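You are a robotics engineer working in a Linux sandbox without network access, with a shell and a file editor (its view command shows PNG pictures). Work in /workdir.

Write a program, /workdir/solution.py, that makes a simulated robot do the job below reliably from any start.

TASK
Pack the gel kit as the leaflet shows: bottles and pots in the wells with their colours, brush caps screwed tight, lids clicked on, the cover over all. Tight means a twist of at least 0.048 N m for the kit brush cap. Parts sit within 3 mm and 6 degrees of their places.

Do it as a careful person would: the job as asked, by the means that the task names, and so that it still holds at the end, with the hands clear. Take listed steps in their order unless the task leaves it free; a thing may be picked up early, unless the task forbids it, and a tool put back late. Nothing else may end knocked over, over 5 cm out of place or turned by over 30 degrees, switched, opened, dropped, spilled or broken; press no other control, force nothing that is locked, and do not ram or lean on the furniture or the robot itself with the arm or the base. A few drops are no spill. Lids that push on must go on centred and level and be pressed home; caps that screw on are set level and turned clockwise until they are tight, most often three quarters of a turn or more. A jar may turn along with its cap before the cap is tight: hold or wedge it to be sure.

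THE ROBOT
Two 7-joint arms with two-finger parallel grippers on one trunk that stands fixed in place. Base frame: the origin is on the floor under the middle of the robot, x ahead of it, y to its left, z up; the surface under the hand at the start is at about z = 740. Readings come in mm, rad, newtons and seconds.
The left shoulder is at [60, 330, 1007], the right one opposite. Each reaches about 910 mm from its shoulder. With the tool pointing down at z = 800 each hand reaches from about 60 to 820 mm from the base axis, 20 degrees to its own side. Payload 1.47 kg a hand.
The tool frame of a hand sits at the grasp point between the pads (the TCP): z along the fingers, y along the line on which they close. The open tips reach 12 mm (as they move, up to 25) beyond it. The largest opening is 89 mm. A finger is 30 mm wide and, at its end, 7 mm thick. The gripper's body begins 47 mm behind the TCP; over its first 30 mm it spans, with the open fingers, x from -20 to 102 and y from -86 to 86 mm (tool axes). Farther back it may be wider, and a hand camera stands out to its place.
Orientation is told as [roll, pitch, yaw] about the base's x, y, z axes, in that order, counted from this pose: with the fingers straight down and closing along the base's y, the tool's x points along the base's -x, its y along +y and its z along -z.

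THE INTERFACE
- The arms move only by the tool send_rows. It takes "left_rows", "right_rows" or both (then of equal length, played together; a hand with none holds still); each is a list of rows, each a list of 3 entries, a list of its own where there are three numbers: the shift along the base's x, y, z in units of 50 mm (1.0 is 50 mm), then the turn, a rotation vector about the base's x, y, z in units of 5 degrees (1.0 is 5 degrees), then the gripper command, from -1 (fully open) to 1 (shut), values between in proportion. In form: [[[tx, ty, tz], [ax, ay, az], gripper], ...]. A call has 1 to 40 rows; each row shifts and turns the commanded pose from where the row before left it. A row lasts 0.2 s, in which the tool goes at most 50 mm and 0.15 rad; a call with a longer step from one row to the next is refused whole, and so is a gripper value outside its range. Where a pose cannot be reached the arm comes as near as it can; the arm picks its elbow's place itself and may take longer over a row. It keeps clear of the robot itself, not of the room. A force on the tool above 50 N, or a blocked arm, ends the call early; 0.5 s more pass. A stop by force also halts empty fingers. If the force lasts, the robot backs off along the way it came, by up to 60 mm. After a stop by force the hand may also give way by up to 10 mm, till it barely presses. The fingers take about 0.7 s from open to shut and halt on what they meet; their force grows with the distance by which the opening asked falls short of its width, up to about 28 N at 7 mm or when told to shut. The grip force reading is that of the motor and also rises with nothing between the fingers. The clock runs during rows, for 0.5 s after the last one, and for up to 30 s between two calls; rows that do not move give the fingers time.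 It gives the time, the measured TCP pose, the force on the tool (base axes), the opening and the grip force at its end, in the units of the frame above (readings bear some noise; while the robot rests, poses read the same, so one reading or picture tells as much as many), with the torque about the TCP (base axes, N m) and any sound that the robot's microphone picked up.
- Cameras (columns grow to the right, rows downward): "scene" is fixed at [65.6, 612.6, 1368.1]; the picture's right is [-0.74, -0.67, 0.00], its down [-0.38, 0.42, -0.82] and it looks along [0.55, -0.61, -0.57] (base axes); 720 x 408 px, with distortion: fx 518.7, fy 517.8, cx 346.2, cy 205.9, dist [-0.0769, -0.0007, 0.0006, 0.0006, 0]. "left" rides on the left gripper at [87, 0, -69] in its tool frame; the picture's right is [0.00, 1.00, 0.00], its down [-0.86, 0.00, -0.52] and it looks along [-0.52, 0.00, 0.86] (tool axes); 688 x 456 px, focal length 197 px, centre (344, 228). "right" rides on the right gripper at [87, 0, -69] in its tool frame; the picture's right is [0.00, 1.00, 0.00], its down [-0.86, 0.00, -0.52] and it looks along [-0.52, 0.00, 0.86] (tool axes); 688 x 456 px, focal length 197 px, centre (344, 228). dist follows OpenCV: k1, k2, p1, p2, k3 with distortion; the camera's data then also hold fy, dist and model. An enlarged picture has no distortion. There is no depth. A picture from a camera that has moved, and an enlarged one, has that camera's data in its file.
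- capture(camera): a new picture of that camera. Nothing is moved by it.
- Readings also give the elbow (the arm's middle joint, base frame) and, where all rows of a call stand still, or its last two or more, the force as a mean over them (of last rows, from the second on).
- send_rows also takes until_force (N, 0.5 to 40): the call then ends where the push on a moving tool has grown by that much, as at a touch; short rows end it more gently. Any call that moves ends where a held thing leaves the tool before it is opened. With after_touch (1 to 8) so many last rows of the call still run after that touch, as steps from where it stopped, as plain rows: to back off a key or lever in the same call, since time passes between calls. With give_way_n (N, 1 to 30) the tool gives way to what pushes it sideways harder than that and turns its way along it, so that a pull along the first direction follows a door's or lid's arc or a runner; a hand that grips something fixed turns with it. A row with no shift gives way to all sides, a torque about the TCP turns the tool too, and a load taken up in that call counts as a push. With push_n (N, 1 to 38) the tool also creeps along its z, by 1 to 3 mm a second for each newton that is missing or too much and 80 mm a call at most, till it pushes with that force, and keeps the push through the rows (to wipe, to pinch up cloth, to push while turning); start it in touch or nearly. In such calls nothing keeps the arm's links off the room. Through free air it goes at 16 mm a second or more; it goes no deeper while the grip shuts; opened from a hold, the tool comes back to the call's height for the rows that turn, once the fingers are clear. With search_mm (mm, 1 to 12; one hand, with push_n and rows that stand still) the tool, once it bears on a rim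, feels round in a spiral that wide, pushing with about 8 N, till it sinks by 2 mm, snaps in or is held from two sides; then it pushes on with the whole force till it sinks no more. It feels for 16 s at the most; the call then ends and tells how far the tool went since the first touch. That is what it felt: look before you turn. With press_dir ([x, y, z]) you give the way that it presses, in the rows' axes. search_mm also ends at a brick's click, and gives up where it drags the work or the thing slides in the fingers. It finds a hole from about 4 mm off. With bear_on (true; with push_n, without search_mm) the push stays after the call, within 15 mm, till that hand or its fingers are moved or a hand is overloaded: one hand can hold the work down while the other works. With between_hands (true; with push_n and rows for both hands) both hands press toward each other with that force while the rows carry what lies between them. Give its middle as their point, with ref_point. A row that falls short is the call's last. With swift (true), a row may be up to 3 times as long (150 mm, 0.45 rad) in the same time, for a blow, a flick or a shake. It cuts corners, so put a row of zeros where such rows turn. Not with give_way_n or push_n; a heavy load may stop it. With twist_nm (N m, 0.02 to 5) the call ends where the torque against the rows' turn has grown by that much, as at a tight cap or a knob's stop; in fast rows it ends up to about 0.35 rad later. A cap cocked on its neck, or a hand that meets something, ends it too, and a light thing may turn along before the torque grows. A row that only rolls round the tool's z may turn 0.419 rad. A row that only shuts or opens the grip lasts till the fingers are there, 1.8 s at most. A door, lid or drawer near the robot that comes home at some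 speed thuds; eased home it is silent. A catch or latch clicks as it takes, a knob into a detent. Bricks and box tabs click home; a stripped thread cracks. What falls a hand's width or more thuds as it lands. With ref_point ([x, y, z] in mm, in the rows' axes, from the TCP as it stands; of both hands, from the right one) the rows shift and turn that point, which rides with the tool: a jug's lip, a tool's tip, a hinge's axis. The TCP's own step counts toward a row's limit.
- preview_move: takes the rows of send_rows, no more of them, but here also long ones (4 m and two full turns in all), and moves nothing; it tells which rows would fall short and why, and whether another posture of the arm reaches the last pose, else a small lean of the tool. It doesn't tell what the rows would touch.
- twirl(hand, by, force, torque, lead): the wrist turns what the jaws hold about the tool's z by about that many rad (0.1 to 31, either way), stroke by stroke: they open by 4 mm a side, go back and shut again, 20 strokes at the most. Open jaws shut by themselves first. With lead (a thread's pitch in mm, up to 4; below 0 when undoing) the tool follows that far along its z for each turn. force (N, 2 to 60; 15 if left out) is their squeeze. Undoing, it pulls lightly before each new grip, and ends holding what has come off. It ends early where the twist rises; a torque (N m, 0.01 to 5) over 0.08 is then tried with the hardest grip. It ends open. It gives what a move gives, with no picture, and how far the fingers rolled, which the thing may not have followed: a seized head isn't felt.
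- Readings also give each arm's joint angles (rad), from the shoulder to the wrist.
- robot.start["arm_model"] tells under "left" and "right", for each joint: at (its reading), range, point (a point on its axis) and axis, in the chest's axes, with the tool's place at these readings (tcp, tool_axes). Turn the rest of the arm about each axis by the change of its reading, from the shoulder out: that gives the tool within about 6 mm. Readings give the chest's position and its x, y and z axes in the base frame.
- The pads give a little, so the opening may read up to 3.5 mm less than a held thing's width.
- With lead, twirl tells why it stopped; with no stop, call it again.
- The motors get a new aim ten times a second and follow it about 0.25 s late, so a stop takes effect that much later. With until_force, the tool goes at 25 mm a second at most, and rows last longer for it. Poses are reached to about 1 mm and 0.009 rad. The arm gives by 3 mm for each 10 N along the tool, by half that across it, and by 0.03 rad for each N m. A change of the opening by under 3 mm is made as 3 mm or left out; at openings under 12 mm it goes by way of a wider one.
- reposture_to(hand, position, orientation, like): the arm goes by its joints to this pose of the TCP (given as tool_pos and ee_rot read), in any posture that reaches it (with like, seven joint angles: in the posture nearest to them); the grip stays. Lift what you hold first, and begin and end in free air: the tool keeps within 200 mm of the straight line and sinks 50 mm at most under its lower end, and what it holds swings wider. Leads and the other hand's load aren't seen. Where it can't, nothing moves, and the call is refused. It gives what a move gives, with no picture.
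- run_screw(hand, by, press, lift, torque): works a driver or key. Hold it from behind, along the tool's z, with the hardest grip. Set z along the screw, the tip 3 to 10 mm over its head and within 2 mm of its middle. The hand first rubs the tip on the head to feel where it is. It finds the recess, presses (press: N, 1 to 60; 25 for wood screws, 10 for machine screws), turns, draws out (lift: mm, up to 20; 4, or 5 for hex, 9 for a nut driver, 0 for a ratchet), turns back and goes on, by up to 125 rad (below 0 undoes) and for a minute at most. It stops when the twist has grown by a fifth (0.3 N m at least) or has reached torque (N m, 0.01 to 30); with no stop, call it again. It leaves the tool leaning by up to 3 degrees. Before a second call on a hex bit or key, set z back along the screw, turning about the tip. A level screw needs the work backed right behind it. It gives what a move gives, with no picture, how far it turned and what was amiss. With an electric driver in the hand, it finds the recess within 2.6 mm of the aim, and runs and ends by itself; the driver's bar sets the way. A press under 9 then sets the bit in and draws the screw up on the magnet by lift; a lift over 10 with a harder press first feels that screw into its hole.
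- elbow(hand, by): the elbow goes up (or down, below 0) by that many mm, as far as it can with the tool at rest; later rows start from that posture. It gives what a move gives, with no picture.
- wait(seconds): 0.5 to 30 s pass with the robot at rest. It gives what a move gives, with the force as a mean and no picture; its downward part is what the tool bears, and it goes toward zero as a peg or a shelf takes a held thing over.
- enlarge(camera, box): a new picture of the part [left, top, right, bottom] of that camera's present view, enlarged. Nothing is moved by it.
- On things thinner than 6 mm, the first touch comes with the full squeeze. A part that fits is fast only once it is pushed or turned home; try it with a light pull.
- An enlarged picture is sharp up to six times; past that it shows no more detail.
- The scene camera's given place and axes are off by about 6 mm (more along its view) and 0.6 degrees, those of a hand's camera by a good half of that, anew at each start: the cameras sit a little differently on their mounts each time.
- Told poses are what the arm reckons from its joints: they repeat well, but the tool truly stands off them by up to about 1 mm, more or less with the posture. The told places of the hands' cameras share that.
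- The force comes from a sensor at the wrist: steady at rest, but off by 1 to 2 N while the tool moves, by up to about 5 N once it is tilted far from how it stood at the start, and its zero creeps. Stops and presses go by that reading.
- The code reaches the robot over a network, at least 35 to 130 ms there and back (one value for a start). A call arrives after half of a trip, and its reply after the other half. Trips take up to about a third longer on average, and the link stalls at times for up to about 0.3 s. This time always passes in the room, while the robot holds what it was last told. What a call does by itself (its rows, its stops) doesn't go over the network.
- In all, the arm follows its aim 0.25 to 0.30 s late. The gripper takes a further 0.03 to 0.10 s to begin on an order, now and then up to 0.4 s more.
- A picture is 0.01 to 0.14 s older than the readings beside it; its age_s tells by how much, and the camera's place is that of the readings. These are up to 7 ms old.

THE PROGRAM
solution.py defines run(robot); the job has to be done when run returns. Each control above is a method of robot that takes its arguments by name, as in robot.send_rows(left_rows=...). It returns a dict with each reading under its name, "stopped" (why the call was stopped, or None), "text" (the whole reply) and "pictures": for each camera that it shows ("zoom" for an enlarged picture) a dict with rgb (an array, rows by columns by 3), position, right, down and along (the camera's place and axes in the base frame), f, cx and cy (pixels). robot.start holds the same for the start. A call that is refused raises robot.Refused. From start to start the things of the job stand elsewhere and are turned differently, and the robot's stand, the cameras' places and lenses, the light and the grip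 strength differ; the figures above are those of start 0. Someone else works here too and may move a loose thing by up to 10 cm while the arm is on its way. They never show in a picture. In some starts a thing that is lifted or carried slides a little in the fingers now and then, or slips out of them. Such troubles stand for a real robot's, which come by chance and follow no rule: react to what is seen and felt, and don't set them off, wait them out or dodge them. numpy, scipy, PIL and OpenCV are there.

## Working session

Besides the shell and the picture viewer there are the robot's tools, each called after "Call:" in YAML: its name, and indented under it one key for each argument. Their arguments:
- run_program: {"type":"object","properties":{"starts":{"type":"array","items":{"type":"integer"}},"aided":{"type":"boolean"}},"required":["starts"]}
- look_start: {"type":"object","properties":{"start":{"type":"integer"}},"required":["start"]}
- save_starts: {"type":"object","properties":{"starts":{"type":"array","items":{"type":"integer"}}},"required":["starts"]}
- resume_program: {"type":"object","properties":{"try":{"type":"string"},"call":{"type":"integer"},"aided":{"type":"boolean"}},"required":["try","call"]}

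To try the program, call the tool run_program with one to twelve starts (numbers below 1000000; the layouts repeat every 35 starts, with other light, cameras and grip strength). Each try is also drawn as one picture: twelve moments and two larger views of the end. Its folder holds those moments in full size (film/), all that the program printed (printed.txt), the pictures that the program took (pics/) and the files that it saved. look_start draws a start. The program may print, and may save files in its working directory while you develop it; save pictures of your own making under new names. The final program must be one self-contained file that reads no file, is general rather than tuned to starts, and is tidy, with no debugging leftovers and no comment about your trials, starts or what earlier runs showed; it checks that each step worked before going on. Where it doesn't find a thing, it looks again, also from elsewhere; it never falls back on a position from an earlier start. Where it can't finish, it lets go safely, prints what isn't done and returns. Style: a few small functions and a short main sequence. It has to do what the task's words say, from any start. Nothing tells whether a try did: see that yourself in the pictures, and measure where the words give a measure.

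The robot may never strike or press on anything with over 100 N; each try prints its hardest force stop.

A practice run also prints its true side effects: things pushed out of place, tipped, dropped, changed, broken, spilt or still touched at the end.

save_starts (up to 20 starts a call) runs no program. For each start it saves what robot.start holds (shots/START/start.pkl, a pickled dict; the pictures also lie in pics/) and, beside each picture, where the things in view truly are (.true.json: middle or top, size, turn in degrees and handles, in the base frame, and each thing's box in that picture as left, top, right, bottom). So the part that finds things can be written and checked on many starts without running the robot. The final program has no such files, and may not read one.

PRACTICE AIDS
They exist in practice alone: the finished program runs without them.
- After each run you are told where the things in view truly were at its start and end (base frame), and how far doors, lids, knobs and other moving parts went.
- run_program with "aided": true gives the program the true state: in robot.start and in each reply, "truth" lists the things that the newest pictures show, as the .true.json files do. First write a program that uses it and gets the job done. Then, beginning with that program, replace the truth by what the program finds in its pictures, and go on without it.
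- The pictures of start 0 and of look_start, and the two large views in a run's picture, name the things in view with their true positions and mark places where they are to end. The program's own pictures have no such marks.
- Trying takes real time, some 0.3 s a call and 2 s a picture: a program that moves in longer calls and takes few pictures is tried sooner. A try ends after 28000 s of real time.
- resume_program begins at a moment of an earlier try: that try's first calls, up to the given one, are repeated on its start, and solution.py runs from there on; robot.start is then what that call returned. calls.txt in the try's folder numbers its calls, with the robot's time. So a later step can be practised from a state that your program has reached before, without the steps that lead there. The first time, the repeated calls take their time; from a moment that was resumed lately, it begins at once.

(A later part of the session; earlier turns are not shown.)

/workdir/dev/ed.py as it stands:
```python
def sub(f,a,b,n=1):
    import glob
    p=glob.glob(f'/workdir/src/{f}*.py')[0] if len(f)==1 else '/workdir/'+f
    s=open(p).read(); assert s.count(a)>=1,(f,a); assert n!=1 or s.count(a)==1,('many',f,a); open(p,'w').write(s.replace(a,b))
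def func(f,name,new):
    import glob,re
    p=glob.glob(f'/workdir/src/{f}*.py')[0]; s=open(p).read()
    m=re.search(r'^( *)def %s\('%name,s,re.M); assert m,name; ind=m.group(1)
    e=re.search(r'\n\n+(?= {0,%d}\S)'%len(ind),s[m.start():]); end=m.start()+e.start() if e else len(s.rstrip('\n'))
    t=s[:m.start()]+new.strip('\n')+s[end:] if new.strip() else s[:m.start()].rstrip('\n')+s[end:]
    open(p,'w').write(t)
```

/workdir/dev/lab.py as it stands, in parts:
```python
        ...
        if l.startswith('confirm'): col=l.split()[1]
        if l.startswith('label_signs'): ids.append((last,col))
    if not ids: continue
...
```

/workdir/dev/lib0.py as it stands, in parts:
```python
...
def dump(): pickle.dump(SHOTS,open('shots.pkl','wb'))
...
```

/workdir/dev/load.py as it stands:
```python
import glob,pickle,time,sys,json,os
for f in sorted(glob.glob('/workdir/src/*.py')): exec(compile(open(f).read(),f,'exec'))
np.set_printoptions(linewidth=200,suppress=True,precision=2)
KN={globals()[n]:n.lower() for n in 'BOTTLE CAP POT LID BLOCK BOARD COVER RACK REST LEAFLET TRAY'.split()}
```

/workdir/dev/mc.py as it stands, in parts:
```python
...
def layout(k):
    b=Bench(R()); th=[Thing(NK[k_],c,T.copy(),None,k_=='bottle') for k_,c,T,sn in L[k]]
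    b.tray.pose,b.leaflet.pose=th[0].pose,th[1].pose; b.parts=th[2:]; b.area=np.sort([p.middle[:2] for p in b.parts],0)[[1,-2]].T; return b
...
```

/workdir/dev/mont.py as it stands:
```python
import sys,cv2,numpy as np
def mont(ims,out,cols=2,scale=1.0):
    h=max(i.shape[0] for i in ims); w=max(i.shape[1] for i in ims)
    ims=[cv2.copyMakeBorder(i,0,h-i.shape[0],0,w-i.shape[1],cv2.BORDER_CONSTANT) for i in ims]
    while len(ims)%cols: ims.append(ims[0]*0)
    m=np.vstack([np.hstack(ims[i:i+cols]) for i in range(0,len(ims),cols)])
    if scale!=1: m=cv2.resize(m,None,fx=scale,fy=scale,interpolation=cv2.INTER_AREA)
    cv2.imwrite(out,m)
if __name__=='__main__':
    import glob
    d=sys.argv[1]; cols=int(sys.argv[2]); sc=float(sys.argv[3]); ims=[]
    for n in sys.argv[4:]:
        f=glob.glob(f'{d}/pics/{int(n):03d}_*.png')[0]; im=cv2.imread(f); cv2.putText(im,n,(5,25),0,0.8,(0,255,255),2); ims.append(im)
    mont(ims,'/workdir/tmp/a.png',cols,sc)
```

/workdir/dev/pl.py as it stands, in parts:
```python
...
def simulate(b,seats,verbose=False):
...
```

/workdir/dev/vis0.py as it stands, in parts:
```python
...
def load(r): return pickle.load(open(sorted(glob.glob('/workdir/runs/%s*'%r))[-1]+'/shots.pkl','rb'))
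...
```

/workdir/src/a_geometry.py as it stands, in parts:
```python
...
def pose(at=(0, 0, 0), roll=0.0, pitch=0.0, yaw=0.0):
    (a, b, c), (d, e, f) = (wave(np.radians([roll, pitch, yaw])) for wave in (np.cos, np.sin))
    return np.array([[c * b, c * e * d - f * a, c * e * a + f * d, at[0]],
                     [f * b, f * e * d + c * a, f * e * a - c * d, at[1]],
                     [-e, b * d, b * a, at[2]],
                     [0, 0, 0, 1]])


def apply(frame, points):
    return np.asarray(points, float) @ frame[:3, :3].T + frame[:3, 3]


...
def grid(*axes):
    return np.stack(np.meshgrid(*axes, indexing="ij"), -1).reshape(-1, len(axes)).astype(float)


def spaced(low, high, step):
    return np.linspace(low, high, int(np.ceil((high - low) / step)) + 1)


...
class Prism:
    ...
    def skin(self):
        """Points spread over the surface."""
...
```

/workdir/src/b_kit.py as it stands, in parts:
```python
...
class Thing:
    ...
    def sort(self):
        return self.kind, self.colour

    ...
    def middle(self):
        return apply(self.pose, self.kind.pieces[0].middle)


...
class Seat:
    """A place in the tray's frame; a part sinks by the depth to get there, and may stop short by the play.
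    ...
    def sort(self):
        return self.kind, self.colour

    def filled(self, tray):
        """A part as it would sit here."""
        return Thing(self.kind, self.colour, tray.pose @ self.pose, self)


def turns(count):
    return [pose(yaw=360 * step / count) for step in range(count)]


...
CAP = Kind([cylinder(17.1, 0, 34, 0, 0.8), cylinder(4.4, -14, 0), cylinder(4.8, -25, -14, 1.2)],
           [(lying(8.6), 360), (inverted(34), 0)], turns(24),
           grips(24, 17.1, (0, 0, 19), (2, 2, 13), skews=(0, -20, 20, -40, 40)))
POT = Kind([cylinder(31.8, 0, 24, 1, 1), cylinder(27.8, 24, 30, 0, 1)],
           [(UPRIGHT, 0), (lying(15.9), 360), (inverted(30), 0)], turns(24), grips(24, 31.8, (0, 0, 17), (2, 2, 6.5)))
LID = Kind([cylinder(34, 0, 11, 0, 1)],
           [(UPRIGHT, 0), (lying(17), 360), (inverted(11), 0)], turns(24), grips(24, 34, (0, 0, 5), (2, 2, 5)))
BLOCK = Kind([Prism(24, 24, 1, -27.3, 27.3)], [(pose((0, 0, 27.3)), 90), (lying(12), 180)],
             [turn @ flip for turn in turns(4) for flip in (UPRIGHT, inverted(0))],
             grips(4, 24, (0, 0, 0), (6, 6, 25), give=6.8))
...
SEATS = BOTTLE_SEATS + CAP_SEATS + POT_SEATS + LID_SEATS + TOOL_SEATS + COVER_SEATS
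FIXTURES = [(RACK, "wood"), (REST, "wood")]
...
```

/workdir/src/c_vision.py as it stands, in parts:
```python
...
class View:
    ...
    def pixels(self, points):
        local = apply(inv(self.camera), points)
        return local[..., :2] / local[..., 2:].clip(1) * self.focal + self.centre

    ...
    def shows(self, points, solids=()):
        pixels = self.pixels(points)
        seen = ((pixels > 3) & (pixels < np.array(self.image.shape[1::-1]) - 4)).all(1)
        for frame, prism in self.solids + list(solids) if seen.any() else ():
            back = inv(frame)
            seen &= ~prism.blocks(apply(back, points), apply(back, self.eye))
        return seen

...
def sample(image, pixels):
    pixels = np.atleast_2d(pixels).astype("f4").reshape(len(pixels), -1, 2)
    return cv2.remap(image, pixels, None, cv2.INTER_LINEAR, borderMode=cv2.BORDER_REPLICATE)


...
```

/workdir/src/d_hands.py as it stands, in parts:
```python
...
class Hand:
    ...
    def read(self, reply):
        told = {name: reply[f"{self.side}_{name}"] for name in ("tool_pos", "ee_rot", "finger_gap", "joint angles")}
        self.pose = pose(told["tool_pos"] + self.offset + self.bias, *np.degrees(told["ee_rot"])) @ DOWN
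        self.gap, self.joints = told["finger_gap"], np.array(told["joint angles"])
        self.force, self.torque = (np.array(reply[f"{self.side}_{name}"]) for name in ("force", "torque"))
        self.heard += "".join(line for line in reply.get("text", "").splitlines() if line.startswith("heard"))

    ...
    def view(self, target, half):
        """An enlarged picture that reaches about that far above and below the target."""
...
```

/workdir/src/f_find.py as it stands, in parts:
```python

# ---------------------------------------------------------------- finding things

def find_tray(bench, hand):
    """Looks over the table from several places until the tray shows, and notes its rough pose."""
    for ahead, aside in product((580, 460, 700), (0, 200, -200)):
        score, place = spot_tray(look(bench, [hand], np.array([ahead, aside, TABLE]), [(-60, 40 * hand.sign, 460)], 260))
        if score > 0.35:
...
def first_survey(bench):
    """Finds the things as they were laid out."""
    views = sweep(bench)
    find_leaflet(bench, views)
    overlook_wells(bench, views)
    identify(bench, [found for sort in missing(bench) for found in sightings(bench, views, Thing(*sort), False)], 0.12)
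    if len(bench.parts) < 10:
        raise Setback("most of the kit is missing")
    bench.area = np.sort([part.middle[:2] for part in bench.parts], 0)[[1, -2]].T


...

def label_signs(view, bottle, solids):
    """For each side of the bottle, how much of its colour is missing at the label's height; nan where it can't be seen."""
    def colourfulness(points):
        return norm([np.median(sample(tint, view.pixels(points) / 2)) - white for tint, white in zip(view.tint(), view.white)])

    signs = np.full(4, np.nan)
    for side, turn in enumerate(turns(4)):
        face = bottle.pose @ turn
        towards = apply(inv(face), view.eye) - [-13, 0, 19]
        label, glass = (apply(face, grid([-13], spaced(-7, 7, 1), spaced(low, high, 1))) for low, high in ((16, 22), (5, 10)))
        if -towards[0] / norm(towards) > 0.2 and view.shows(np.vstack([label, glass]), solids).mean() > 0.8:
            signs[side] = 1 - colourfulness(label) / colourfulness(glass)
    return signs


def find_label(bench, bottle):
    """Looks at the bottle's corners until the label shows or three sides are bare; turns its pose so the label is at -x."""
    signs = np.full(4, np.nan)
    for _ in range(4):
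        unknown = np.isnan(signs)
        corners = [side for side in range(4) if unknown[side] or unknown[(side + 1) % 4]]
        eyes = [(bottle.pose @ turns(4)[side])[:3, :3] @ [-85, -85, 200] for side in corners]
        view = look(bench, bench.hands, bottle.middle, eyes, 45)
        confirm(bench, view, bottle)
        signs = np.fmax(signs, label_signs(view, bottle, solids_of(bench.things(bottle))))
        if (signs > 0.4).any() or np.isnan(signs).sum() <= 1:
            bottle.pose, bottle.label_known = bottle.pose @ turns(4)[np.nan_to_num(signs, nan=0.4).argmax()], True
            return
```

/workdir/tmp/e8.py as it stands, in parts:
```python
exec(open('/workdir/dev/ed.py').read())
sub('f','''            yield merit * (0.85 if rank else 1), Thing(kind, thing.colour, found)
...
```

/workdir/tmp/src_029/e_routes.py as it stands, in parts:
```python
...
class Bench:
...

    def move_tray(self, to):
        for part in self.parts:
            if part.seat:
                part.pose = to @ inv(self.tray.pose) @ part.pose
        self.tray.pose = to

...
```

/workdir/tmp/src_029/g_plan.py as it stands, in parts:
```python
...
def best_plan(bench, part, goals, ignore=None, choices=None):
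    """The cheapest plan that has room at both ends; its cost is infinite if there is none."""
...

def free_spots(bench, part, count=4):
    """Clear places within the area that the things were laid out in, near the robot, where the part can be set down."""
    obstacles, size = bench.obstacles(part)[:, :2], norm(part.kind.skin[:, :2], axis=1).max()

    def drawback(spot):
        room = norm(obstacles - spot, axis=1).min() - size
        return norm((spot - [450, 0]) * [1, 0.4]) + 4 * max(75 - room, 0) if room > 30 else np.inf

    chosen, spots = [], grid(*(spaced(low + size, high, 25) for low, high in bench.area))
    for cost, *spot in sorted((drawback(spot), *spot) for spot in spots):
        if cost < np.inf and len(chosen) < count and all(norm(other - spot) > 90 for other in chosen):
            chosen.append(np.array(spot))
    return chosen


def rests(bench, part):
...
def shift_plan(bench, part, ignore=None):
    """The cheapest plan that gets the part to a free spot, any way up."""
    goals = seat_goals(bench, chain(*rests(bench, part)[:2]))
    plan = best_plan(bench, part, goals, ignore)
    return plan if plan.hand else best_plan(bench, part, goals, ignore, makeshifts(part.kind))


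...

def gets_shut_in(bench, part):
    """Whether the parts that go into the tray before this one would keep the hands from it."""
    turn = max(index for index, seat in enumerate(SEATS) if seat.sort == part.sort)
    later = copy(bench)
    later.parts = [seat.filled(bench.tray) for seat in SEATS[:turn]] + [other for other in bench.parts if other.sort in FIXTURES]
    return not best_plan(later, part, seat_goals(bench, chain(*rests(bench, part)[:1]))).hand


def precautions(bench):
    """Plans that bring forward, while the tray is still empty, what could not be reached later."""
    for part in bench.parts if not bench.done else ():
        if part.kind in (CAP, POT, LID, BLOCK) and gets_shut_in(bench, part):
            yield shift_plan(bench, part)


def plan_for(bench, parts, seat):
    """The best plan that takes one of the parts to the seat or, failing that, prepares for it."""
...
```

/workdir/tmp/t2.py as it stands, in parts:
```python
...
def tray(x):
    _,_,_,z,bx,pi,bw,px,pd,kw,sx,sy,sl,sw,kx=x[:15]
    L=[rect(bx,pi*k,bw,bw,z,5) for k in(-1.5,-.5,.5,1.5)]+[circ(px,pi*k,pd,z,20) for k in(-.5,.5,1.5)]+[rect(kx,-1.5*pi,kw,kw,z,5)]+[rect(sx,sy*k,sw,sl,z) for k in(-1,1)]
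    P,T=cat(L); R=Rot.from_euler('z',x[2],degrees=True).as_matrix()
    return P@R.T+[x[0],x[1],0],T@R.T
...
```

View /workdir/tmp/a.png

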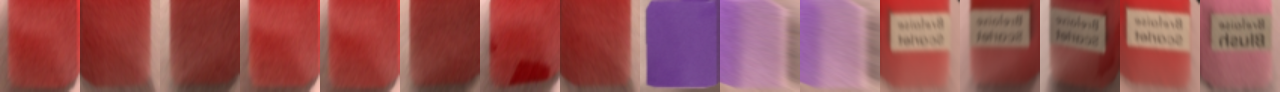

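```bash
cd /workdir; cp -r src tmp/src_032; cat dev/ed.py; python - <<'EOF'
exec(open('dev/ed.py').read())
func('f','label_signs','''def label_signs(view, bottle, solids):
    """For each side of the bottle, how much fine print shows at the label's height; nan where that can't be seen."""
    signs = np.full(4, np.nan)
    for side, turn in enumerate(turns(4)):
        face = bottle.pose @ turn
        towards = apply(inv(face), view.eye) - [-13, 0, 19]
        label = apply(face, grid([-13], range(-7, 8), range(14, 27)))
        if -towards[0] / norm(towards) > 0.2 and view.shows(label, solids).mean() > 0.9:
            patch = np.log(sample(view.image, view.pixels(label)).mean(2) + 4).reshape(15, -1)
            signs[side] = np.median(abs(cv2.Laplacian(patch, -1, ksize=3)[1:-1, 1:-1]))
    return signs
''')
sub('f','(signs > 0.4).any()','(signs > PRINT).any()')
sub('f','nan=0.4','nan=PRINT')
sub('f','''finding things

''','''finding things

PRINT = 0.26


''')
EOF
grep -E "deliver ====|plan_for|!!" runs/032_start43/log.txt | cut -c1-200 | head -50; grep -A22 "^first_survey" runs/032_start43/log.txt | cut -c1-150; grep calibrate runs/032_start43/log.txt
```

```text
def sub(f,a,b,n=1):
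    import glob
    p=glob.glob(f'/workdir/src/{f}*.py')[0] if len(f)==1 else '/workdir/'+f
    s=open(p).read(); assert s.count(a)>=1,(f,a); assert n!=1 or s.count(a)==1,('many',f,a); open(p,'w').write(s.replace(a,b))
def func(f,name,new):
    import glob,re
    p=glob.glob(f'/workdir/src/{f}*.py')[0]; s=open(p).read()
    m=re.search(r'^( *)def %s\('%name,s,re.M); assert m,name; ind=m.group(1)
    e=re.search(r'\n\n+(?= {0,%d}\S)'%len(ind),s[m.start():]); end=m.start()+e.start() if e else len(s.rstrip('\n'))
    t=s[:m.start()]+new.strip('\n')+s[end:] if new.strip() else s[:m.start()].rstrip('\n')+s[end:]
    open(p,'w').write(t)
deliver ==== red bottle t111 call 81
plan_for blue pot 8.4 right grasp (846.4 -18.1 771.1) (-0 45 180) open 44 hold (-14.0 -0.0 30.0) -> spot (658.9 -296.8 740.0) y-0.0 t0.0 7.0s
deliver ==== red bottle t157 call 103
plan_for gold pot 8.4 right grasp (596.6 -436.0 771.1) (-0 45 135) open 44 hold (-16.0 -0.0 28.0) -> spot (857.7 -28.6 740.0) y-0.0 t0.0 3.9s
deliver ==== red bottle t187 call 123
plan_for gold pot 9.3 right grasp (846.4 -28.6 771.1) (0 45 180) open 44 hold (-14.0 0.0 30.0) -> spot (857.7 -28.6 740.0) y-0.0 t0.0 4.0s
deliver ==== red bottle t217 call 144
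plan_for gold pot 9.2 right grasp (850.0 -37.0 771.1) (-0 45 224) open 44 hold (-14.0 -0.0 30.0) -> spot (857.7 -28.6 740.0) y-0.0 t0.0 4.3s
deliver ==== red bottle t243 call 164
plan_for gold pot 9.2 right grasp (849.7 -37.1 771.1) (0 45 224) open 44 hold (-14.0 0.0 30.0) -> spot (857.7 -28.6 740.0) y-0.0 t0.0 4.3s
deliver ==== red bottle t269 call 184
plan_for gold pot 9.2 right grasp (849.9 -36.3 771.1) (0 45 223) open 44 hold (-14.0 -0.0 30.0) -> spot (857.7 -28.6 740.0) y-0.0 t0.0 4.1s
deliver ==== red bottle t295 call 204
plan_for gold pot 9.2 right grasp (850.0 -36.5 771.1) (0 45 224) open 44 hold (-14.0 0.0 30.0) -> spot (857.7 -28.6 740.0) y-0.0 t0.0 4.1s
deliver ==== red bottle t321 call 224
plan_for gold pot 9.2 right grasp (850.0 -37.3 771.1) (-0 45 224) open 44 hold (-14.0 -0.0 30.0) -> spot (857.7 -28.6 740.0) y-0.0 t0.0 3.9s
deliver ==== red bottle t346 call 244
plan_for gold pot 9.2 right grasp (850.0 -36.5 771.1) (-0 45 225) open 44 hold (-14.0 -0.0 30.0) -> spot (857.7 -28.6 740.0) y-0.0 t0.0 3.8s
deliver ==== red bottle t371 call 264
plan_for gold pot 9.2 right grasp (849.4 -36.6 771.1) (0 45 223) open 44 hold (-14.0 -0.0 30.0) -> spot (857.7 -28.6 740.0) y-0.0 t0.0 3.8s
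deliver ==== red bottle t397 call 284
plan_for gold pot 9.2 right grasp (850.1 -36.9 771.1) (-0 45 224) open 44 hold (-14.0 -0.0 30.0) -> spot (857.7 -28.6 740.0) y-0.0 t0.0 3.7s
deliver ==== red bottle t423 call 304
plan_for gold pot 9.2 right grasp (850.4 -36.6 771.1) (-0 45 225) open 44 hold (-14.0 0.0 30.0) -> spot (857.7 -28.6 740.0) y-0.0 t0.0 3.8s
deliver ==== red bottle t449 call 323
plan_for gold pot 9.2 right grasp (850.3 -37.8 771.1) (-0 45 224) open 44 hold (-14.0 0.0 30.0) -> spot (857.7 -28.6 740.0) y-0.0 t0.0 4.1s
deliver ==== red bottle t475 call 343
plan_for gold pot 9.2 right grasp (850.6 -36.8 771.1) (-0 45 225) open 44 hold (-14.0 -0.0 30.0) -> spot (857.7 -28.6 740.0) y-0.0 t0.0 4.3s
deliver ==== red bottle t502 call 363
plan_for gold pot 9.2 right grasp (849.9 -35.9 771.1) (0 45 224) open 44 hold (-14.0 0.0 30.0) -> spot (857.7 -28.6 740.0) y-0.0 t0.0 4.3s
deliver ==== red bottle t527 call 383
plan_for gold pot 9.3 right grasp (849.7 -36.1 771.1) (-0 45 222) open 44 hold (-14.0 0.0 30.0) -> spot (857.7 -28.6 740.0) y-0.0 t0.0 4.1s
deliver ==== red bottle t553 call 403
plan_for gold pot 9.2 right grasp (849.8 -36.8 771.1) (-0 45 224) open 44 hold (-14.0 -0.0 30.0) -> spot (857.7 -28.6 740.0) y-0.0 t0.0 4.3s
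deliver ==== red bottle t578 call 422
plan_for gold pot 9.2 right grasp (850.2 -37.4 771.1) (-0 45 225) open 44 hold (-14.0 -0.0 30.0) -> spot (857.7 -28.6 740.0) y-0.0 t0.0 4.6s
deliver ==== red bottle t604 call 442
plan_for gold pot 9.2 right grasp (850.5 -36.8 771.1) (-0 45 225) open 44 hold (-14.0 0.0 30.0) -> spot (857.7 -28.6 740.0) y-0.0 t0.0 4.1s
deliver ==== red bottle t630 call 462
plan_for gold pot 9.2 right grasp (850.2 -37.7 771.1) (-0 45 223) open 44 hold (-14.0 0.0 30.0) -> spot (857.7 -28.6 740.0) y-0.0 t0.0 4.4s
first_survey missing []
    0.83 black lid (597.2 -221.9 740.0) y-0.2 t0.0 | truth pot lid err (-0.8 0.2 0.5) yaw -108.0 tilt 0
    0.79 black lid (685.2 -385.8 740.0) y0.6 t0.0 | no truth near
    0.77 black lid (520.8 -224.2 740.0) y-0.3 t0.0 | no truth near
    0.74 wood rest (814.5 -320.4 740.0) y89.7 t0.0 | no truth near
    0.70 gold cover (742.5 197.6 740.0) y74.6 t0.0 | truth clear kit cover err (-0.5 0.6 0.0) yaw -105.0 tilt 0
    0.62 peach block (613.0 -152.3 767.3) y68.9 t0.0 | truth buffing block err (0.0 0.7 -0.7) yaw 70.0 tilt 0
    0.61 white cap (867.2 -135.1 748.6) y-170.5 t90.0 | truth kit brush cap err (-0.2 0.1 -0.3) yaw 100.0 tilt 90
    0.55 wood rack (556.8 -34.5 740.0) y88.9 t0.0 | no truth near
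    0.55 white cap (726.6 -234.6 748.6) y20.0 t90.0 | truth kit brush cap err (-0.2 -0.0 -0.3) yaw -70.0 tilt 90
    0.54 purple bottle (543.6 155.5 740.0) y35.9 t0.0 | truth purple kit bottle err (-0.4 0.5 0.0) yaw -55.0 tilt 0
    0.53 red bottle (626.9 -51.8 740.0) y42.7 t0.0 | truth red kit bottle err (-0.1 0.2 0.0) yaw 42.0 tilt 0
    0.53 teal bottle (614.9 166.5 740.0) y80.7 t0.0 | truth teal kit bottle err (-0.1 0.5 0.0) yaw 82.0 tilt 0
    0.51 pink bottle (623.2 33.2 740.0) y-7.8 t0.0 | truth pink kit bottle err (0.2 0.2 0.0) yaw -98.0 tilt 0
    0.51 white cap (910.4 -365.4 748.6) y50.3 t90.0 | truth kit brush cap err (-0.8 -0.9 -0.3) yaw -39.0 tilt 90
    0.45 white cap (562.7 -306.6 748.6) y-65.8 t90.0 | truth kit brush cap err (-0.4 0.3 -0.3) yaw -156.0 tilt 90
    0.39 blue pot (857.7 -18.1 740.0) y-0.1 t0.0 | truth blue glitter pot err (-0.3 -0.1 0.0) yaw -54.0 tilt 0
    0.39 gold pot (602.6 -441.9 740.0) y0.3 t0.0 | truth gold glitter pot err (-0.4 -0.9 0.0) yaw -30.0 tilt 0
    0.34 silver pot (748.5 -334.4 740.0) y-1.0 t0.0 | truth silver glitter pot err (-0.5 -0.4 0.0) yaw 16.0 tilt 0
    0.30 rose board (557.9 18.8 757.0) y-0.8 t90.0 | truth mini emery board err (-0.1 1.8 0.0) yaw -91.0 tilt 0
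    0.30 rose board (556.2 -86.2 757.0) y-1.3 t90.0 | truth mini emery board err (-0.8 0.8 0.0) yaw -91.0 tilt 0
deliver ==== red bottle t111 call 81
  #83 t129 r 17 (671.0 -94.7 884.5) (0.3 -0.2 -153.8) F (-0.4 0.1 0.1) T (-0.020 -0.060 0.000) gap 88.9 q (-21 70 5)
calibrate left (-3.7 0.2 2.9) (0.02 -0.06 -0.03) white (0.08 -0.17) tray (729.3 -49.7 740.0) y-0.2 t0.0
calibrate right (0.9 0.7 -4.4) (0.04 -0.09 -0.12) white (0.10 -0.22) tray (729.9 -50.9 740.0) y-0.2 t0.0
```

```bash
cd /workdir; ls runs/032_start43 runs/032_start43/film | head -30; ls shots | wc -l; python - <<'EOF'
import json,glob,numpy as np
for s in range(35):
    fs=glob.glob(f'shots/{s}/pics/*scene*.true.json')
    if not fs: continue
    T=[]
    for f in glob.glob(f'shots/{s}/pics/*.true.json'):
        j=json.load(open(f)); T+= j if isinstance(j,list) else j.get('things',[])
    tr=[t for t in T if 'tray' in t['name']]
    key='centre' if 'centre' in T[0] else 'middle'
    P=np.array([t[key][:2] for t in T if key in t and 'leaflet' not in t['name']])
    c=np.array(tr[0][key][:2]) if tr else np.nan
    print(s,c,'x',(P.min(0)-c)[0],(P.max(0)-c)[0],'y',(P.min(0)-c)[1],(P.max(0)-c)[1])
EOF
```

```text
runs/032_start43:
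calls.txt
film
film.png
log.txt
pics
printed.txt
solution.py
trace.pkl

runs/032_start43/film:
00_0s.png
01_31s.png
02_58s.png
03_95s.png
04_133s.png
05_166s.png
06_210s.png
07_264s.png
08_333s.png
09_437s.png
10_541s.png
11_664s.png
35
0 nan x nan nan y nan nan
1 nan x nan nan y nan nan
2 nan x nan nan y nan nan
3 nan x nan nan y nan nan
4 nan x nan nan y nan nan
5 nan x nan nan y nan nan
6 nan x nan nan y nan nan
7 nan x nan nan y nan nan
8 nan x nan nan y nan nan
9 nan x nan nan y nan nan
10 nan x nan nan y nan nan
11 nan x nan nan y nan nan
12 nan x nan nan y nan nan
13 nan x nan nan y nan nan
14 nan x nan nan y nan nan
15 nan x nan nan y nan nan
16 nan x nan nan y nan nan
17 nan x nan nan y nan nan
18 nan x nan nan y nan nan
19 nan x nan nan y nan nan
20 nan x nan nan y nan nan
21 nan x nan nan y nan nan
22 nan x nan nan y nan nan
23 nan x nan nan y nan nan
24 nan x nan nan y nan nan
25 nan x nan nan y nan nan
26 nan x nan nan y nan nan
27 nan x nan nan y nan nan
28 nan x nan nan y nan nan
29 nan x nan nan y nan nan
30 nan x nan nan y nan nan
31 nan x nan nan y nan nan
32 nan x nan nan y nan nan
33 nan x nan nan y nan nan
34 nan x nan nan y nan nan
```

```bash
cd /workdir; python - <<'EOF'
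import json,glob,numpy as np
j=json.load(open(glob.glob('shots/8/pics/*scene*.true.json')[0])); print(type(j)); 
for t in (j if isinstance(j,list) else j['things']): print(t['name'],[k for k in t])
EOF
cat dev/pl.py; cat dev/mc.py
```

```text
<class 'dict'>
red kit bottle ['name', 'centre', 'size', 'yaw', 'tilt', 'foot_top_z', 'box']
pink kit bottle ['name', 'centre', 'size', 'yaw', 'tilt', 'foot_top_z', 'box']
purple kit bottle ['name', 'centre', 'size', 'yaw', 'tilt', 'foot_top_z', 'box']
teal kit bottle ['name', 'centre', 'size', 'yaw', 'tilt', 'foot_top_z', 'box']
gold glitter pot ['name', 'centre', 'size', 'yaw', 'tilt', 'foot_top_z', 'box']
silver glitter pot ['name', 'centre', 'size', 'yaw', 'tilt', 'foot_top_z', 'box']
blue glitter pot ['name', 'centre', 'size', 'yaw', 'tilt', 'foot_top_z', 'box']
buffing block ['name', 'centre', 'size', 'yaw', 'tilt', 'foot_top_z', 'box']
mini emery board ['name', 'centre', 'size', 'yaw', 'tilt', 'foot_top_z', 'box']
mini emery board ['name', 'centre', 'size', 'yaw', 'tilt', 'foot_top_z', 'box']
clear kit cover ['name', 'centre', 'size', 'yaw', 'tilt', 'foot_top_z', 'box']
kit brush cap ['name', 'centre', 'size', 'yaw', 'tilt', 'foot_top_z', 'box']
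kit brush cap ['name', 'centre', 'size', 'yaw', 'tilt', 'foot_top_z', 'box']
kit brush cap ['name', 'centre', 'size', 'yaw', 'tilt', 'foot_top_z', 'box']
kit brush cap ['name', 'centre', 'size', 'yaw', 'tilt', 'foot_top_z', 'box']
pot lid ['name', 'centre', 'size', 'yaw', 'tilt', 'foot_top_z', 'box']
# offline planner on the first survey of logged runs: pl.py RUN... (V=1 verbose, ONLY=name part)
exec(open('/workdir/dev/tr.py').read())
class R:
    def __init__(s): s.start=pickle.load(open('/workdir/shots/0/start.pkl','rb'))
def build(name,k=0):
    r=Run(name); e=[e for e in r.events if e['tag']=='identify'][k]; b=Bench(R())
    th=[Thing(NK[k_],c,T,next((s for s in SEATS if s.name==sn),None),k_=='bottle' and T[2,2]>.9) for k_,c,T,sn in e['things']]
    b.tray.pose,b.leaflet.pose=th[0].pose,th[1].pose; b.parts=th[2:]; b.area=np.sort([p.middle[:2] for p in b.parts],0)[[1,-2]].T; return b
def simulate(b,seats,verbose=False):
    notes=[]
    for seat in seats:
        for leg in range(5):
            t=time.time(); parts=[p for p in b.parts if (p.kind,p.colour,p.seat)==(seat.kind,seat.colour,None)]
            try:
                p=plan_for(b,parts,seat)
                h=p.hand; g=p.part.pose@p.grasp; h.pose=h.home; h.gap=p.opening; h.load=None
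                n1=len(route(b,h,raised(g,hover(p.part.kind)))); h.pose=raised(g,hover(p.part.kind)); h.load=p.part; h.hold=p.hold; h.gap=p.grip.width
                goal=b.tray.pose@best_twin(b,h,p.seat,p.grip); pl=goal@inv(p.hold); n2=len(route(b,h,raised(pl,p.seat.depth+18))); h.load=None
            except Setback as e:
                for h in b.hands: h.load=None
                notes.append('FAIL %s: %s %s'%(seat.name,e,[x.pose[:2,3].round() for x in parts])); break
            tw=lambda T: (h.angles(T)[1],h.angles(T)[2]-h.bearing(T[:3,3])-180)
            line='%s %.0f %s p%.0f tw%.0f -> p%.0f tw%.0f o%.0f %s %.0fs'%(seat.name,p.cost,h.side[0],*tw(g),*tw(pl),p.opening,'' if p.seat.depth else ('' if p.grip in p.part.kind.grips else 'MAKESHIFT w%.0f a%.0f s%.0f '%(p.grip.width,p.grip.aside,p.grip.spare))+'SPOT t%.0f'%np.degrees(np.arccos(goal[2,2].clip(-1,1))),time.time()-t)
            if verbose or not p.seat.depth or p.cost>13: notes.append(line+(' hold %s'%p.hold[:3,3].round() if verbose else ''))
            p.part.pose=goal; p.part.label_known=goal[2,2]>.9
            if p.part not in parts: notes.append('neighbour')
            if p.seat.depth:
                p.part.seat=seat
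                if seat.kind is CAP:
                    try: hh,arc=best_arc(b,p.part,29); (len(arc)<17 or hh.angles(arc[0])[1]>1) and notes.append('arc %d p%.0f'%(5*len(arc)-5,hh.angles(arc[0])[1]))
                    except Setback as e: notes.append('FAIL screw '+seat.name)
                break
        else: notes.append('FAIL too many '+seat.name)
    return notes
if sys.argv[0].endswith('pl.py'):
    for name in sys.argv[1:]:
        b=build(name); print(name,b.tray.pose[:2,3].round(),*simulate(b,[s for s in SEATS if os.environ.get('ONLY','') in s.name],'V' in os.environ),sep='\n    ',flush=True)
# Monte Carlo of dropped parts: mc.py N seed [kinds]
exec(open('/workdir/dev/pl.py').read())
L=pickle.load(open('/workdir/tmp/layouts.pkl','rb'))
def layout(k):
    b=Bench(R()); th=[Thing(NK[k_],c,T.copy(),None,k_=='bottle') for k_,c,T,sn in L[k]]
    b.tray.pose,b.leaflet.pose=th[0].pose,th[1].pose; b.parts=th[2:]; b.area=np.sort([p.middle[:2] for p in b.parts],0)[[1,-2]].T; return b
def gap(b,p):
    P=apply(p.pose,p.kind.skin)
    return min(min(pc.distance(apply(inv(t.pose),P)).min() for pc in t.kind.pieces+t.kind.unseen) for t in b.things(p) if not(t.kind is TRAY and p.kind.foot(p.pose)>TABLE+20))
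def case(seed,kinds=None):
    rng=np.random.default_rng(seed); k=rng.choice(sorted(L)); b=layout(k)
    seats=[i for i,s in enumerate(SEATS[:-1]) if not kinds or KN[s.kind] in kinds]; i=rng.choice(seats)
    for s in SEATS[:i+1]:
        c=[p for p in b.parts if (p.kind,p.colour,p.seat)==(s.kind,s.colour,None)]; p=c[rng.integers(len(c))]
        if s is not SEATS[i]: p.seat,p.pose=s,b.tray.pose@s.pose
    home=p.middle; to=(b.tray.pose@s.pose)[:3,3]-home; to[2]=0
    for tries in range(999):
        at=home+to*min(rng.exponential(50)/norm(to),1)+rng.normal(0,20+tries,3); st=[x for x,_ in p.kind.stances if p.kind.foot(x)<1]
        j=rng.integers(len(st)) if p.kind is not CAP else 0
        if p.kind is LID and j==1: continue
        mid=apply(st[j],p.kind.pieces[0].middle)*[1,1,0]
        p.pose=pose((*at[:2],b.floor(at)),yaw=rng.uniform(0,360))@pose(-mid)@st[j]; p.label_known=False
        if gap(b,p)>0 and at[0]>b.tray.pose[0,3]-245: break
    if p.kind in(CAP,POT) and abs(p.pose[2,2])<.1 and b.floor(at)==TABLE:
        way=np.cross(p.pose[:3,2],[0,0,1])*rng.choice([-1,1])
        for _ in range(int(rng.uniform(0,60))):
            old=p.pose; p.pose=shifted(old,way)
            if gap(b,p)<0.2: p.pose=old; break
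    if p.kind is BOTTLE and j==0: p.label_known=True
    for q in list(b.parts):
        if q is not p and (q.kind,q.colour,q.seat)==(p.kind,p.colour,None): q.colour='x'
    b.done=[SEATS[0]]; return k,b,s,p,j
if sys.argv[0].endswith('mc.py'):
    n,s0=int(sys.argv[1]),int(sys.argv[2]); tot=Counter(); bad=Counter(); t0=time.time()
    for seed in (range(s0,s0+n) if 'SEEDS' not in os.environ else map(int,os.environ['SEEDS'].split())):
        k,b,s,p,j=case(seed,sys.argv[3:]); rel=apply(inv(b.tray.pose),p.middle).round(); ab=p.middle.round(); y=heading(p.pose[:,2]) if abs(p.pose[2,2])<.5 else heading(p.pose[:,0])
        notes=simulate(b,[s]); key=KN[s.kind],int(j); tot[key]+=1; tot['makeshift',0]+=any('MAKES' in x for x in notes); tot['neighbour',0]+='neighbour' in notes; 'V' in os.environ and print(seed,*notes,sep='\n   ')
        if any('FAIL' in x for x in notes): bad[key]+=1; print(seed,'L',k,key,'rel',rel,'abs',ab[:2],'y%.0f'%y,'legs',len(notes),notes[-1][:60],flush=True)
    print({k:(bad[k],v) for k,v in sorted(tot.items())},'%.0fs'%(time.time()-t0))
```

View /workdir/runs/032_start43/film/01_31s.png

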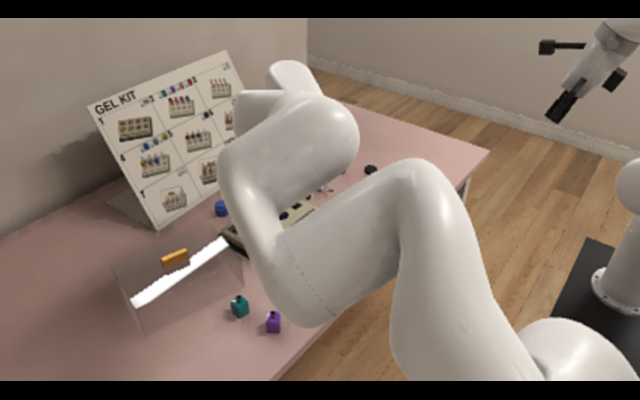

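```bash
cd /workdir; cat > tmp/lay.py <<'EOF'
import sys
sys.argv=['x']
exec(open('/workdir/dev/tr.py').read())
L=pickle.load(open('/workdir/tmp/layouts.pkl','rb')); print(sorted(L))
for d in sorted(glob.glob('/workdir/runs/0[23]*_start*')):
    try: t=pickle.load(open(d+'/trace.pkl','rb'))
    except Exception: continue
    ev=[e for e in t['events'] if e['tag']=='identify']
    if ev and len(ev[0]['things'])==22 and not ev[0]['done']: L[int(d.split('start')[1])%35]=ev[0]['things']
pickle.dump(L,open('/workdir/tmp/layouts.pkl','wb'))
for k in sorted(L):
    c=L[k][0][2][:2,3]; P=np.array([t[2][:2,3] for t in L[k][2:]])
    print(k,c.round(),'leaf',(L[k][1][2][:2,3]-c).round(),'x',(P.min(0)-c)[0].round(),(P.max(0)-c)[0].round(),'y',(P.min(0)-c)[1].round(),(P.max(0)-c)[1].round())
EOF
python tmp/lay.py
```

```text
[0, 1, 2, 4, 5, 6, 7, 8, 9, 10, 11, 12, 13, 14, 15, 17]
0 [630.   0.] leaf [203.   3.] x -206.0 181.0 y -463.0 327.0
1 [628.   1.] leaf [227.  26.] x -217.0 160.0 y -446.0 408.0
2 [631. -51.] leaf [197. -38.] x -203.0 146.0 y -443.0 349.0
4 [630.   1.] leaf [233. -89.] x -201.0 182.0 y -474.0 358.0
5 [ 581. -102.] leaf [226.  61.] x -207.0 187.0 y -464.0 406.0
6 [631.  -0.] leaf [198. 117.] x -166.0 271.0 y -414.0 434.0
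7 [630. -49.] leaf [209.  -9.] x -209.0 266.0 y -431.0 424.0
8 [730. -50.] leaf [209. -38.] x -209.0 181.0 y -392.0 248.0
9 [680.  51.] leaf [226. -48.] x -208.0 151.0 y -455.0 406.0
10 [479. 150.] leaf [234. -74.] x -210.0 267.0 y -439.0 395.0
11 [581.  99.] leaf [221. -27.] x -212.0 154.0 y -394.0 497.0
12 [581. -49.] leaf [222. -16.] x -195.0 250.0 y -411.0 462.0
13 [630.  -0.] leaf [231.  25.] x -186.0 210.0 y -431.0 418.0
14 [580.  50.] leaf [230.  -2.] x -214.0 139.0 y -452.0 344.0
15 [581. -50.] leaf [223.  75.] x -221.0 274.0 y -448.0 429.0
16 [580.   1.] leaf [239. -16.] x -199.0 265.0 y -412.0 450.0
17 [ 430. -100.] leaf [216.   1.] x -218.0 292.0 y -417.0 466.0
18 [530. 100.] leaf [206.  27.] x -208.0 183.0 y -376.0 401.0
19 [580.  -0.] leaf [225. -26.] x -198.0 183.0 y -451.0 310.0
20 [631. 101.] leaf [219. -47.] x -232.0 158.0 y -465.0 391.0
21 [579. -51.] leaf [208. -26.] x -229.0 174.0 y -413.0 455.0
22 [579.  50.] leaf [221.  96.] x -180.0 246.0 y -462.0 461.0
23 [681.  49.] leaf [208. -32.] x -194.0 242.0 y -361.0 400.0
24 [578.  -1.] leaf [220.  -0.] x -221.0 220.0 y -318.0 301.0
25 [580.  51.] leaf [215. -11.] x -199.0 254.0 y -339.0 427.0
26 [579.  49.] leaf [234. -29.] x -184.0 211.0 y -411.0 350.0
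27 [579.  50.] leaf [211.  -1.] x -197.0 183.0 y -467.0 307.0
28 [630.  50.] leaf [220.  20.] x -221.0 226.0 y -384.0 438.0
29 [630. -50.] leaf [215. -11.] x -197.0 151.0 y -406.0 348.0
30 [530. -51.] leaf [231.  81.] x -196.0 214.0 y -416.0 336.0
31 [631.  50.] leaf [198. -26.] x -231.0 244.0 y -440.0 443.0
32 [579.  50.] leaf [229. -44.] x -234.0 201.0 y -456.0 344.0
33 [630.  99.] leaf [195. -13.] x -186.0 156.0 y -477.0 354.0
34 [580.  49.] leaf [235. -75.] x -222.0 193.0 y -394.0 397.0
```

```bash
cd /workdir; python - <<'EOF'
exec(open('dev/ed.py').read())
func('g','free_spots','''def free_spots(bench, part, count=4):
    """Clear places to set the part down: within the area that things were laid out in, and not behind the tray."""
    obstacles, size = bench.obstacles(part)[:, :2], norm(part.kind.skin[:, :2], axis=1).max()

    def drawback(spot):
        room, (ahead, aside) = norm(obstacles - spot, axis=1).min() - size, spot - bench.tray.middle[:2]
        usable = room > 30 and (ahead < 0 or abs(aside) > 150)
        return norm((spot - [450, 0]) * [1, 0.4]) + 4 * max(75 - room, 0) if usable else np.inf

    chosen, spots = [], grid(*(spaced(low + size, high, 25) for low, high in bench.area))
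    for cost, *spot in sorted((drawback(spot), *spot) for spot in spots):
        if cost < np.inf and len(chosen) < count and all(norm(other - spot) > 90 for other in chosen):
            chosen.append(np.array(spot))
    return chosen
''')
func('g','gets_shut_in','''def gets_shut_in(bench, part):
    """Whether the parts that go into the tray before this one would keep the hands from it."""
    turn = max(index for index, seat in enumerate(SEATS) if seat.sort == part.sort)
    later = copy(bench)
    later.parts = [seat.filled(bench.tray) for seat in SEATS[:turn]]
    later.parts += [other for other in bench.parts if other.sort in FIXTURES]
    here = Seat("", part.kind, part.colour, inv(bench.tray.pose) @ part.pose, depth=0)
    return not best_plan(later, part, [(here, part.pose, 0)]).hand
''')
func('g','precautions','''def precautions(bench):
    """Plans that bring forward, while the tray is still empty, what could not be reached later."""
    for part in bench.parts if not bench.done else ():
        if part.kind in (CAP, POT, LID, BLOCK) and not part.seat and gets_shut_in(bench, part):
            plan = shift_plan(bench, part)
            if plan.hand and not gets_shut_in(bench, replace(part, pose=plan.goal)):
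                yield plan
''')
sub('dev/pl.py',"                p.part.seat=seat\n","                p.part.seat=seat; b.done.append(seat)\n")
EOF
cat > dev/pa.py <<'EOF'
# offline planner on all layouts: pa.py k...
exec(open('/workdir/dev/mc.py').read())
for k in map(int,sys.argv[1:]):
    if k in L:
        b=layout(k); t=time.time(); n=simulate(b,SEATS); print(k,b.tray.pose[:2,3].round(),'%.0fs'%(time.time()-t),*n,sep='\n    ' if n else ' ',flush=True)
EOF
(python dev/pa.py $(seq 0 2 34) > tmp/pa0.txt 2>&1 &  python dev/pa.py $(seq 1 2 34) > tmp/pa1.txt 2>&1; wait); cat tmp/pa0.txt tmp/pa1.txt | paste -sd' ' | sed 's/ \([0-9]*\)     \[/\n\1 [/g; s/    */ | /g' | cut -c1-600
```

```text
0 [630. | 0.] 14s
2 [631. -51.] | 14s | cap on the teal bottle 14 r p50 tw-12 -> p-40 tw-92 o29  0s
4 [630. | 1.] | 24s | cap on the teal bottle 18 r p30 tw8 -> p30 tw-47 o29 SPOT t90 11s
6 [631.  -0.] | 53s | red bottle 15 r p60 tw-34 -> p-30 tw-25 o51 SPOT t180 3s | neighbour | cap on the pink bottle 17 r p-20 tw-60 -> p70 tw31 o73  12s | cap on the purple bottle 17 r p20 tw56 -> p20 tw54 o29 SPOT t90 12s | cap on the teal bottle 19 r p-30 tw-10 -> p60 tw-24 o29 SPOT t90 11s
8 [730. -50.] | 65s | red bottle 22 r p45 tw12 -> p45 tw-33 o73 SPOT t90 2s | neighbour | teal bottle 9 l p-0 tw7 -> p-0 tw-12 o38 SPOT t0 5s | arc 80 p20 | arc 80 p20 | cap on the purple bottle 12 r p-0 tw12 -> p0 tw-0 o29 SPOT t90 11s | arc 80 p15 | cap on the teal bottle 19 r p30 tw-4 -> p30 tw89 o29 SPOT t90 9s | arc 80 p10 | FAIL blue pot: no part for it is in sight and in reach [array([858., -18.])] 10 [479. 150.] 14s 12 [581. -49.] 14s
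14 [580.  50.] | 35s | cap on the purple bottle 14 r p-0 tw65 -> p-0 tw7 o29 SPOT t90 9s | cap on the teal bottle 15 l p-0 tw66 -> p0 tw-36 o29 SPOT t90 10s
16 [580. | 1.] | 17s | cap on the teal bottle 13 r p-20 tw-141 -> p70 tw-26 o29  1s
18 [530. 100.] | 30s | cap on the teal bottle 16 l p-10 tw-79 -> p-10 tw-42 o29 SPOT t90 13s 20 [631. 101.] 18s
22 [579.  50.] | 43s | cap on the purple bottle 14 r p-0 tw-7 -> p0 tw2 o29 SPOT t90 13s | cap on the teal bottle 14 r p-0 tw-24 -> p-0 tw48 o29 SPOT t90 13s
24 [578.  -1.] | 31s | cap on the teal bottle 14 r p-0 tw-39 -> p-0 tw43 o29 SPOT t90 13s
26 [579.  49.] | 26s | cap on the teal bottle 15 r p-0 tw-20 -> p-0 tw48 o29 SPOT t90 10s
28 [630.  50.] | 27s | cap on the teal bottle 18 l p-30 tw142 -> p60 tw31 o51  11s 30 [530. -51.] 16s
32 [579.  50.] | 34s | cap on the purple bottle 13 r p-0 tw-40 -> p0 tw-2 o29 SPOT t90 10s | cap on the teal bottle 14 r p-0 tw19 -> p-0 tw-57 o29 SPOT t90 10s
34 [580.  49.] | 25s | cap on the teal bottle 13 r p-0 tw48 -> p0 tw-13 o29 SPOT t90 11s
1 [628. | 1.] | 34s | cap on the purple bottle 16 r p10 tw-3 -> p10 tw31 o29 SPOT t90 10s | cap on the teal bottle 18 l p20 tw18 -> p20 tw-45 o29 SPOT t90 10s
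5 [ 581. -102.] | 45s | cap on the pink bottle 14 r p-0 tw-62 -> p0 tw-51 o29 SPOT t90 11s | cap on the purple bottle 23 r p-0 tw-43 -> p-0 tw-51 o73 SPOT t90 10s | cap on the teal bottle 23 r p30 tw59 -> p30 tw-52 o51 SPOT t90 10s
7 [630. -49.] | 33s | cap on the purple bottle 15 r p-20 tw-96 -> p70 tw-24 o51  10s | cap on the teal bottle 16 r p-0 tw84 -> p0 tw-47 o29 SPOT t90 10s
9 [680.  51.] | 32s | cap on the purple bottle 15 r p10 tw-31 -> p10 tw-13 o29 SPOT t90 10s | arc 80 p5 | cap on the teal bottle 22 r p50 tw46 -> p50 tw-43 o29 SPOT t90 10s | arc 80 p10
11 [581.  99.] | 35s | cap on the pink bottle 13 r p-20 tw23 -> p70 tw-25 o51  0s | cap on the purple bottle 13 r p-0 tw17 -> p-0 tw76 o29 SPOT t90 11s | cap on the teal bottle 15 r p-0 tw53 -> p-0 tw16 o29 SPOT t90 11s
13 [630.  -0.] | 31s | red bottle 10 r p10 tw-49 -> p10 tw-32 o51 SPOT t90 3s | neighbour | red bottle 6 r p10 tw-29 -> p10 tw13 o29 SPOT t90 3s | neighbour | cap on the teal bottle 14 r p-0 tw26 -> p-0 tw88 o29 SPOT t90 10s
15 [581. -50.] | 25s | cap on the teal bottle 20 r p30 tw-38 -> p30 tw-68 o29 SPOT t90 10s
17 [ 430. -100.] | 18s | cap on the purple bottle 14 r p-20 tw145 -> p70 tw51 o29  1s | cap on the teal bottle 14 r p-20 tw145 -> p70 tw-54 o29  1s
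19 [580.  -0.] | 59s | cap on the pink bottle 13 r p-0 tw-8 -> p0 tw11 o29 SPOT t90 13s | cap on the purple bottle 13 r p-0 tw17 -> p0 tw-39 o29 SPOT t90 14s | cap on the teal bottle 20 l p30 tw68 -> p30 tw43 o29 SPOT t90 14s
21 [579. -51.] | 19s | cap on the purple bottle 13 l p-30 tw128 -> p60 tw37 o29  1s | cap on the teal bottle 14 r p-20 tw90 -> p70 tw25 o51  1s
23 [681.  49.] | 33s | red bottle 17 r p35 tw-39 -> p35 tw44 o73 SPOT t90 4s | neighbour | arc 80 p10 | cap on the teal bottle 21 l p55 tw-37 -> p55 tw39 o29 SPOT t90 12s | arc 80 p10
25 [580.  51.] | 38s | cap on the purple bottle 12 r p-0 tw-50 -> p0 tw8 o29 SPOT t90 11s | cap on the teal bottle 16 r p-20 tw115 -> p70 tw-29 o51  11s 27 [579.  50.] 17s
29 [630. -50.] | 38s | cap on the purple bottle 15 r p-0 tw-17 -> p0 tw-45 o29 SPOT t90 11s | cap on the teal bottle 18 r p10 tw-55 -> p10 tw39 o29 SPOT t90 11s
31 [631.  50.] | 30s | red bottle 19 r p55 tw-49 -> p-35 tw6 o73 SPOT t180 3s | neighbour | cap on the teal bottle 19 r p-30 tw6 -> p60 tw-54 o29 SPOT t90 12s
33 [630.  99.] | 23s | cap on the teal bottle 16 l p-0 tw40 -> p-0 tw-40 o29 SPOT t90 9s
```

```bash
cd /workdir; python - <<'EOF'
exec(open('dev/ed.py').read())
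sub('f','''    bench.area = np.sort([part.middle[:2] for part in bench.parts], 0)[[1, -2]].T
''','''    bench.note_area()
''')
sub('e','''    def move_tray(self, to):''','''    def note_area(self):
        """Notes where there surely is table: as deep as things lie, and as wide to either side of the tray."""
        places = np.array([part.middle for part in self.parts])
        aside = np.sort(abs(places[:, 1] - self.tray.middle[1]))[-2]
        self.area = np.sort(places[:, 0])[[1, -2]], self.tray.middle[1] + [-aside, aside]

    def move_tray(self, to):''')
sub('dev/pl.py','b.area=np.sort([p.middle[:2] for p in b.parts],0)[[1,-2]].T','b.note_area()')
sub('dev/mc.py','b.area=np.sort([p.middle[:2] for p in b.parts],0)[[1,-2]].T','b.note_area()')
sub('e','self.tray.middle[1] + [-aside, aside]','self.tray.middle[1] + np.array([-aside, aside])')
EOF
grep -n "area" dev/*.py | cut -c1-120; python dev/pa.py 8; cat > tmp/q.py <<'EOF'
exec(open('/workdir/dev/mc.py').read())
b=layout(8); print(b.area)
for p in b.parts:
    if p.kind in (CAP,POT,LID,BLOCK): print(p.colour,p.middle.round(),gets_shut_in(b,p),[s.round() for s in free_spots(b,p)])
EOF
python tmp/q.py
```

```text
dev/mc.py:6:    b.tray.pose,b.leaflet.pose=th[0].pose,th[1].pose; b.parts=th[2:]; b.note_area(); return b
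dev/pl.py:8:    b.tray.pose,b.leaflet.pose=th[0].pose,th[1].pose; b.parts=th[2:]; b.note_area(); return b
8
    [730. -50.]
    46s
    red bottle 22 r p45 tw12 -> p45 tw-33 o73 SPOT t90 2s
    neighbour
    red bottle 10 l p45 tw9 -> p45 tw-38 o44 SPOT t0 3s
    neighbour
    teal bottle 9 l p-0 tw7 -> p-0 tw-12 o38 SPOT t0 8s
    arc 80 p20
    arc 80 p20
    cap on the purple bottle 12 r p-0 tw12 -> p0 tw-0 o29 SPOT t90 11s
    arc 80 p15
    cap on the teal bottle 19 r p30 tw-4 -> p30 tw89 o29 SPOT t90 9s
    arc 80 p10
(array([543.61, 857.66]), array([-385.83,  285.26]))
black [ 597. -222.  746.] False [array([561., 261.]), array([ 610., -248.]), array([ 635., -345.]), array([858., 116.])]
black [ 685. -386.  746.] False [array([561., 261.]), array([ 660., -369.]), array([ 660., -272.]), array([858., 116.])]
black [ 521. -224.  746.] False [array([561., 261.]), array([ 660., -296.]), array([858., 116.])]
peach [ 613. -152.  767.] False [array([560., 261.]), array([ 659., -297.]), array([858., 115.])]
white [ 850. -138.  749.] False [array([552., 261.]), array([ 646., -304.]), array([576., 113.]), array([ 552., -377.])]
white [ 743. -229.  749.] False [array([552., 261.]), array([ 693., -255.]), array([576., 113.]), array([ 552., -377.])]
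white [ 921. -352.  749.] True [array([552., 261.]), array([ 646., -304.]), array([576., 113.]), array([ 552., -377.])]
white [ 570. -322.  749.] False [array([552., 261.]), array([ 552., -328.]), array([ 646., -304.]), array([576., 113.])]
blue [858. -18. 752.] True [array([560., 261.]), array([ 659., -297.]), array([858., 115.])]
gold [ 603. -442.  752.] False [array([560., 261.]), array([ 659., -297.]), array([858., 115.])]
silver [ 748. -334.  752.] False [array([560., 261.]), array([ 659., -297.]), array([858., 115.])]
```

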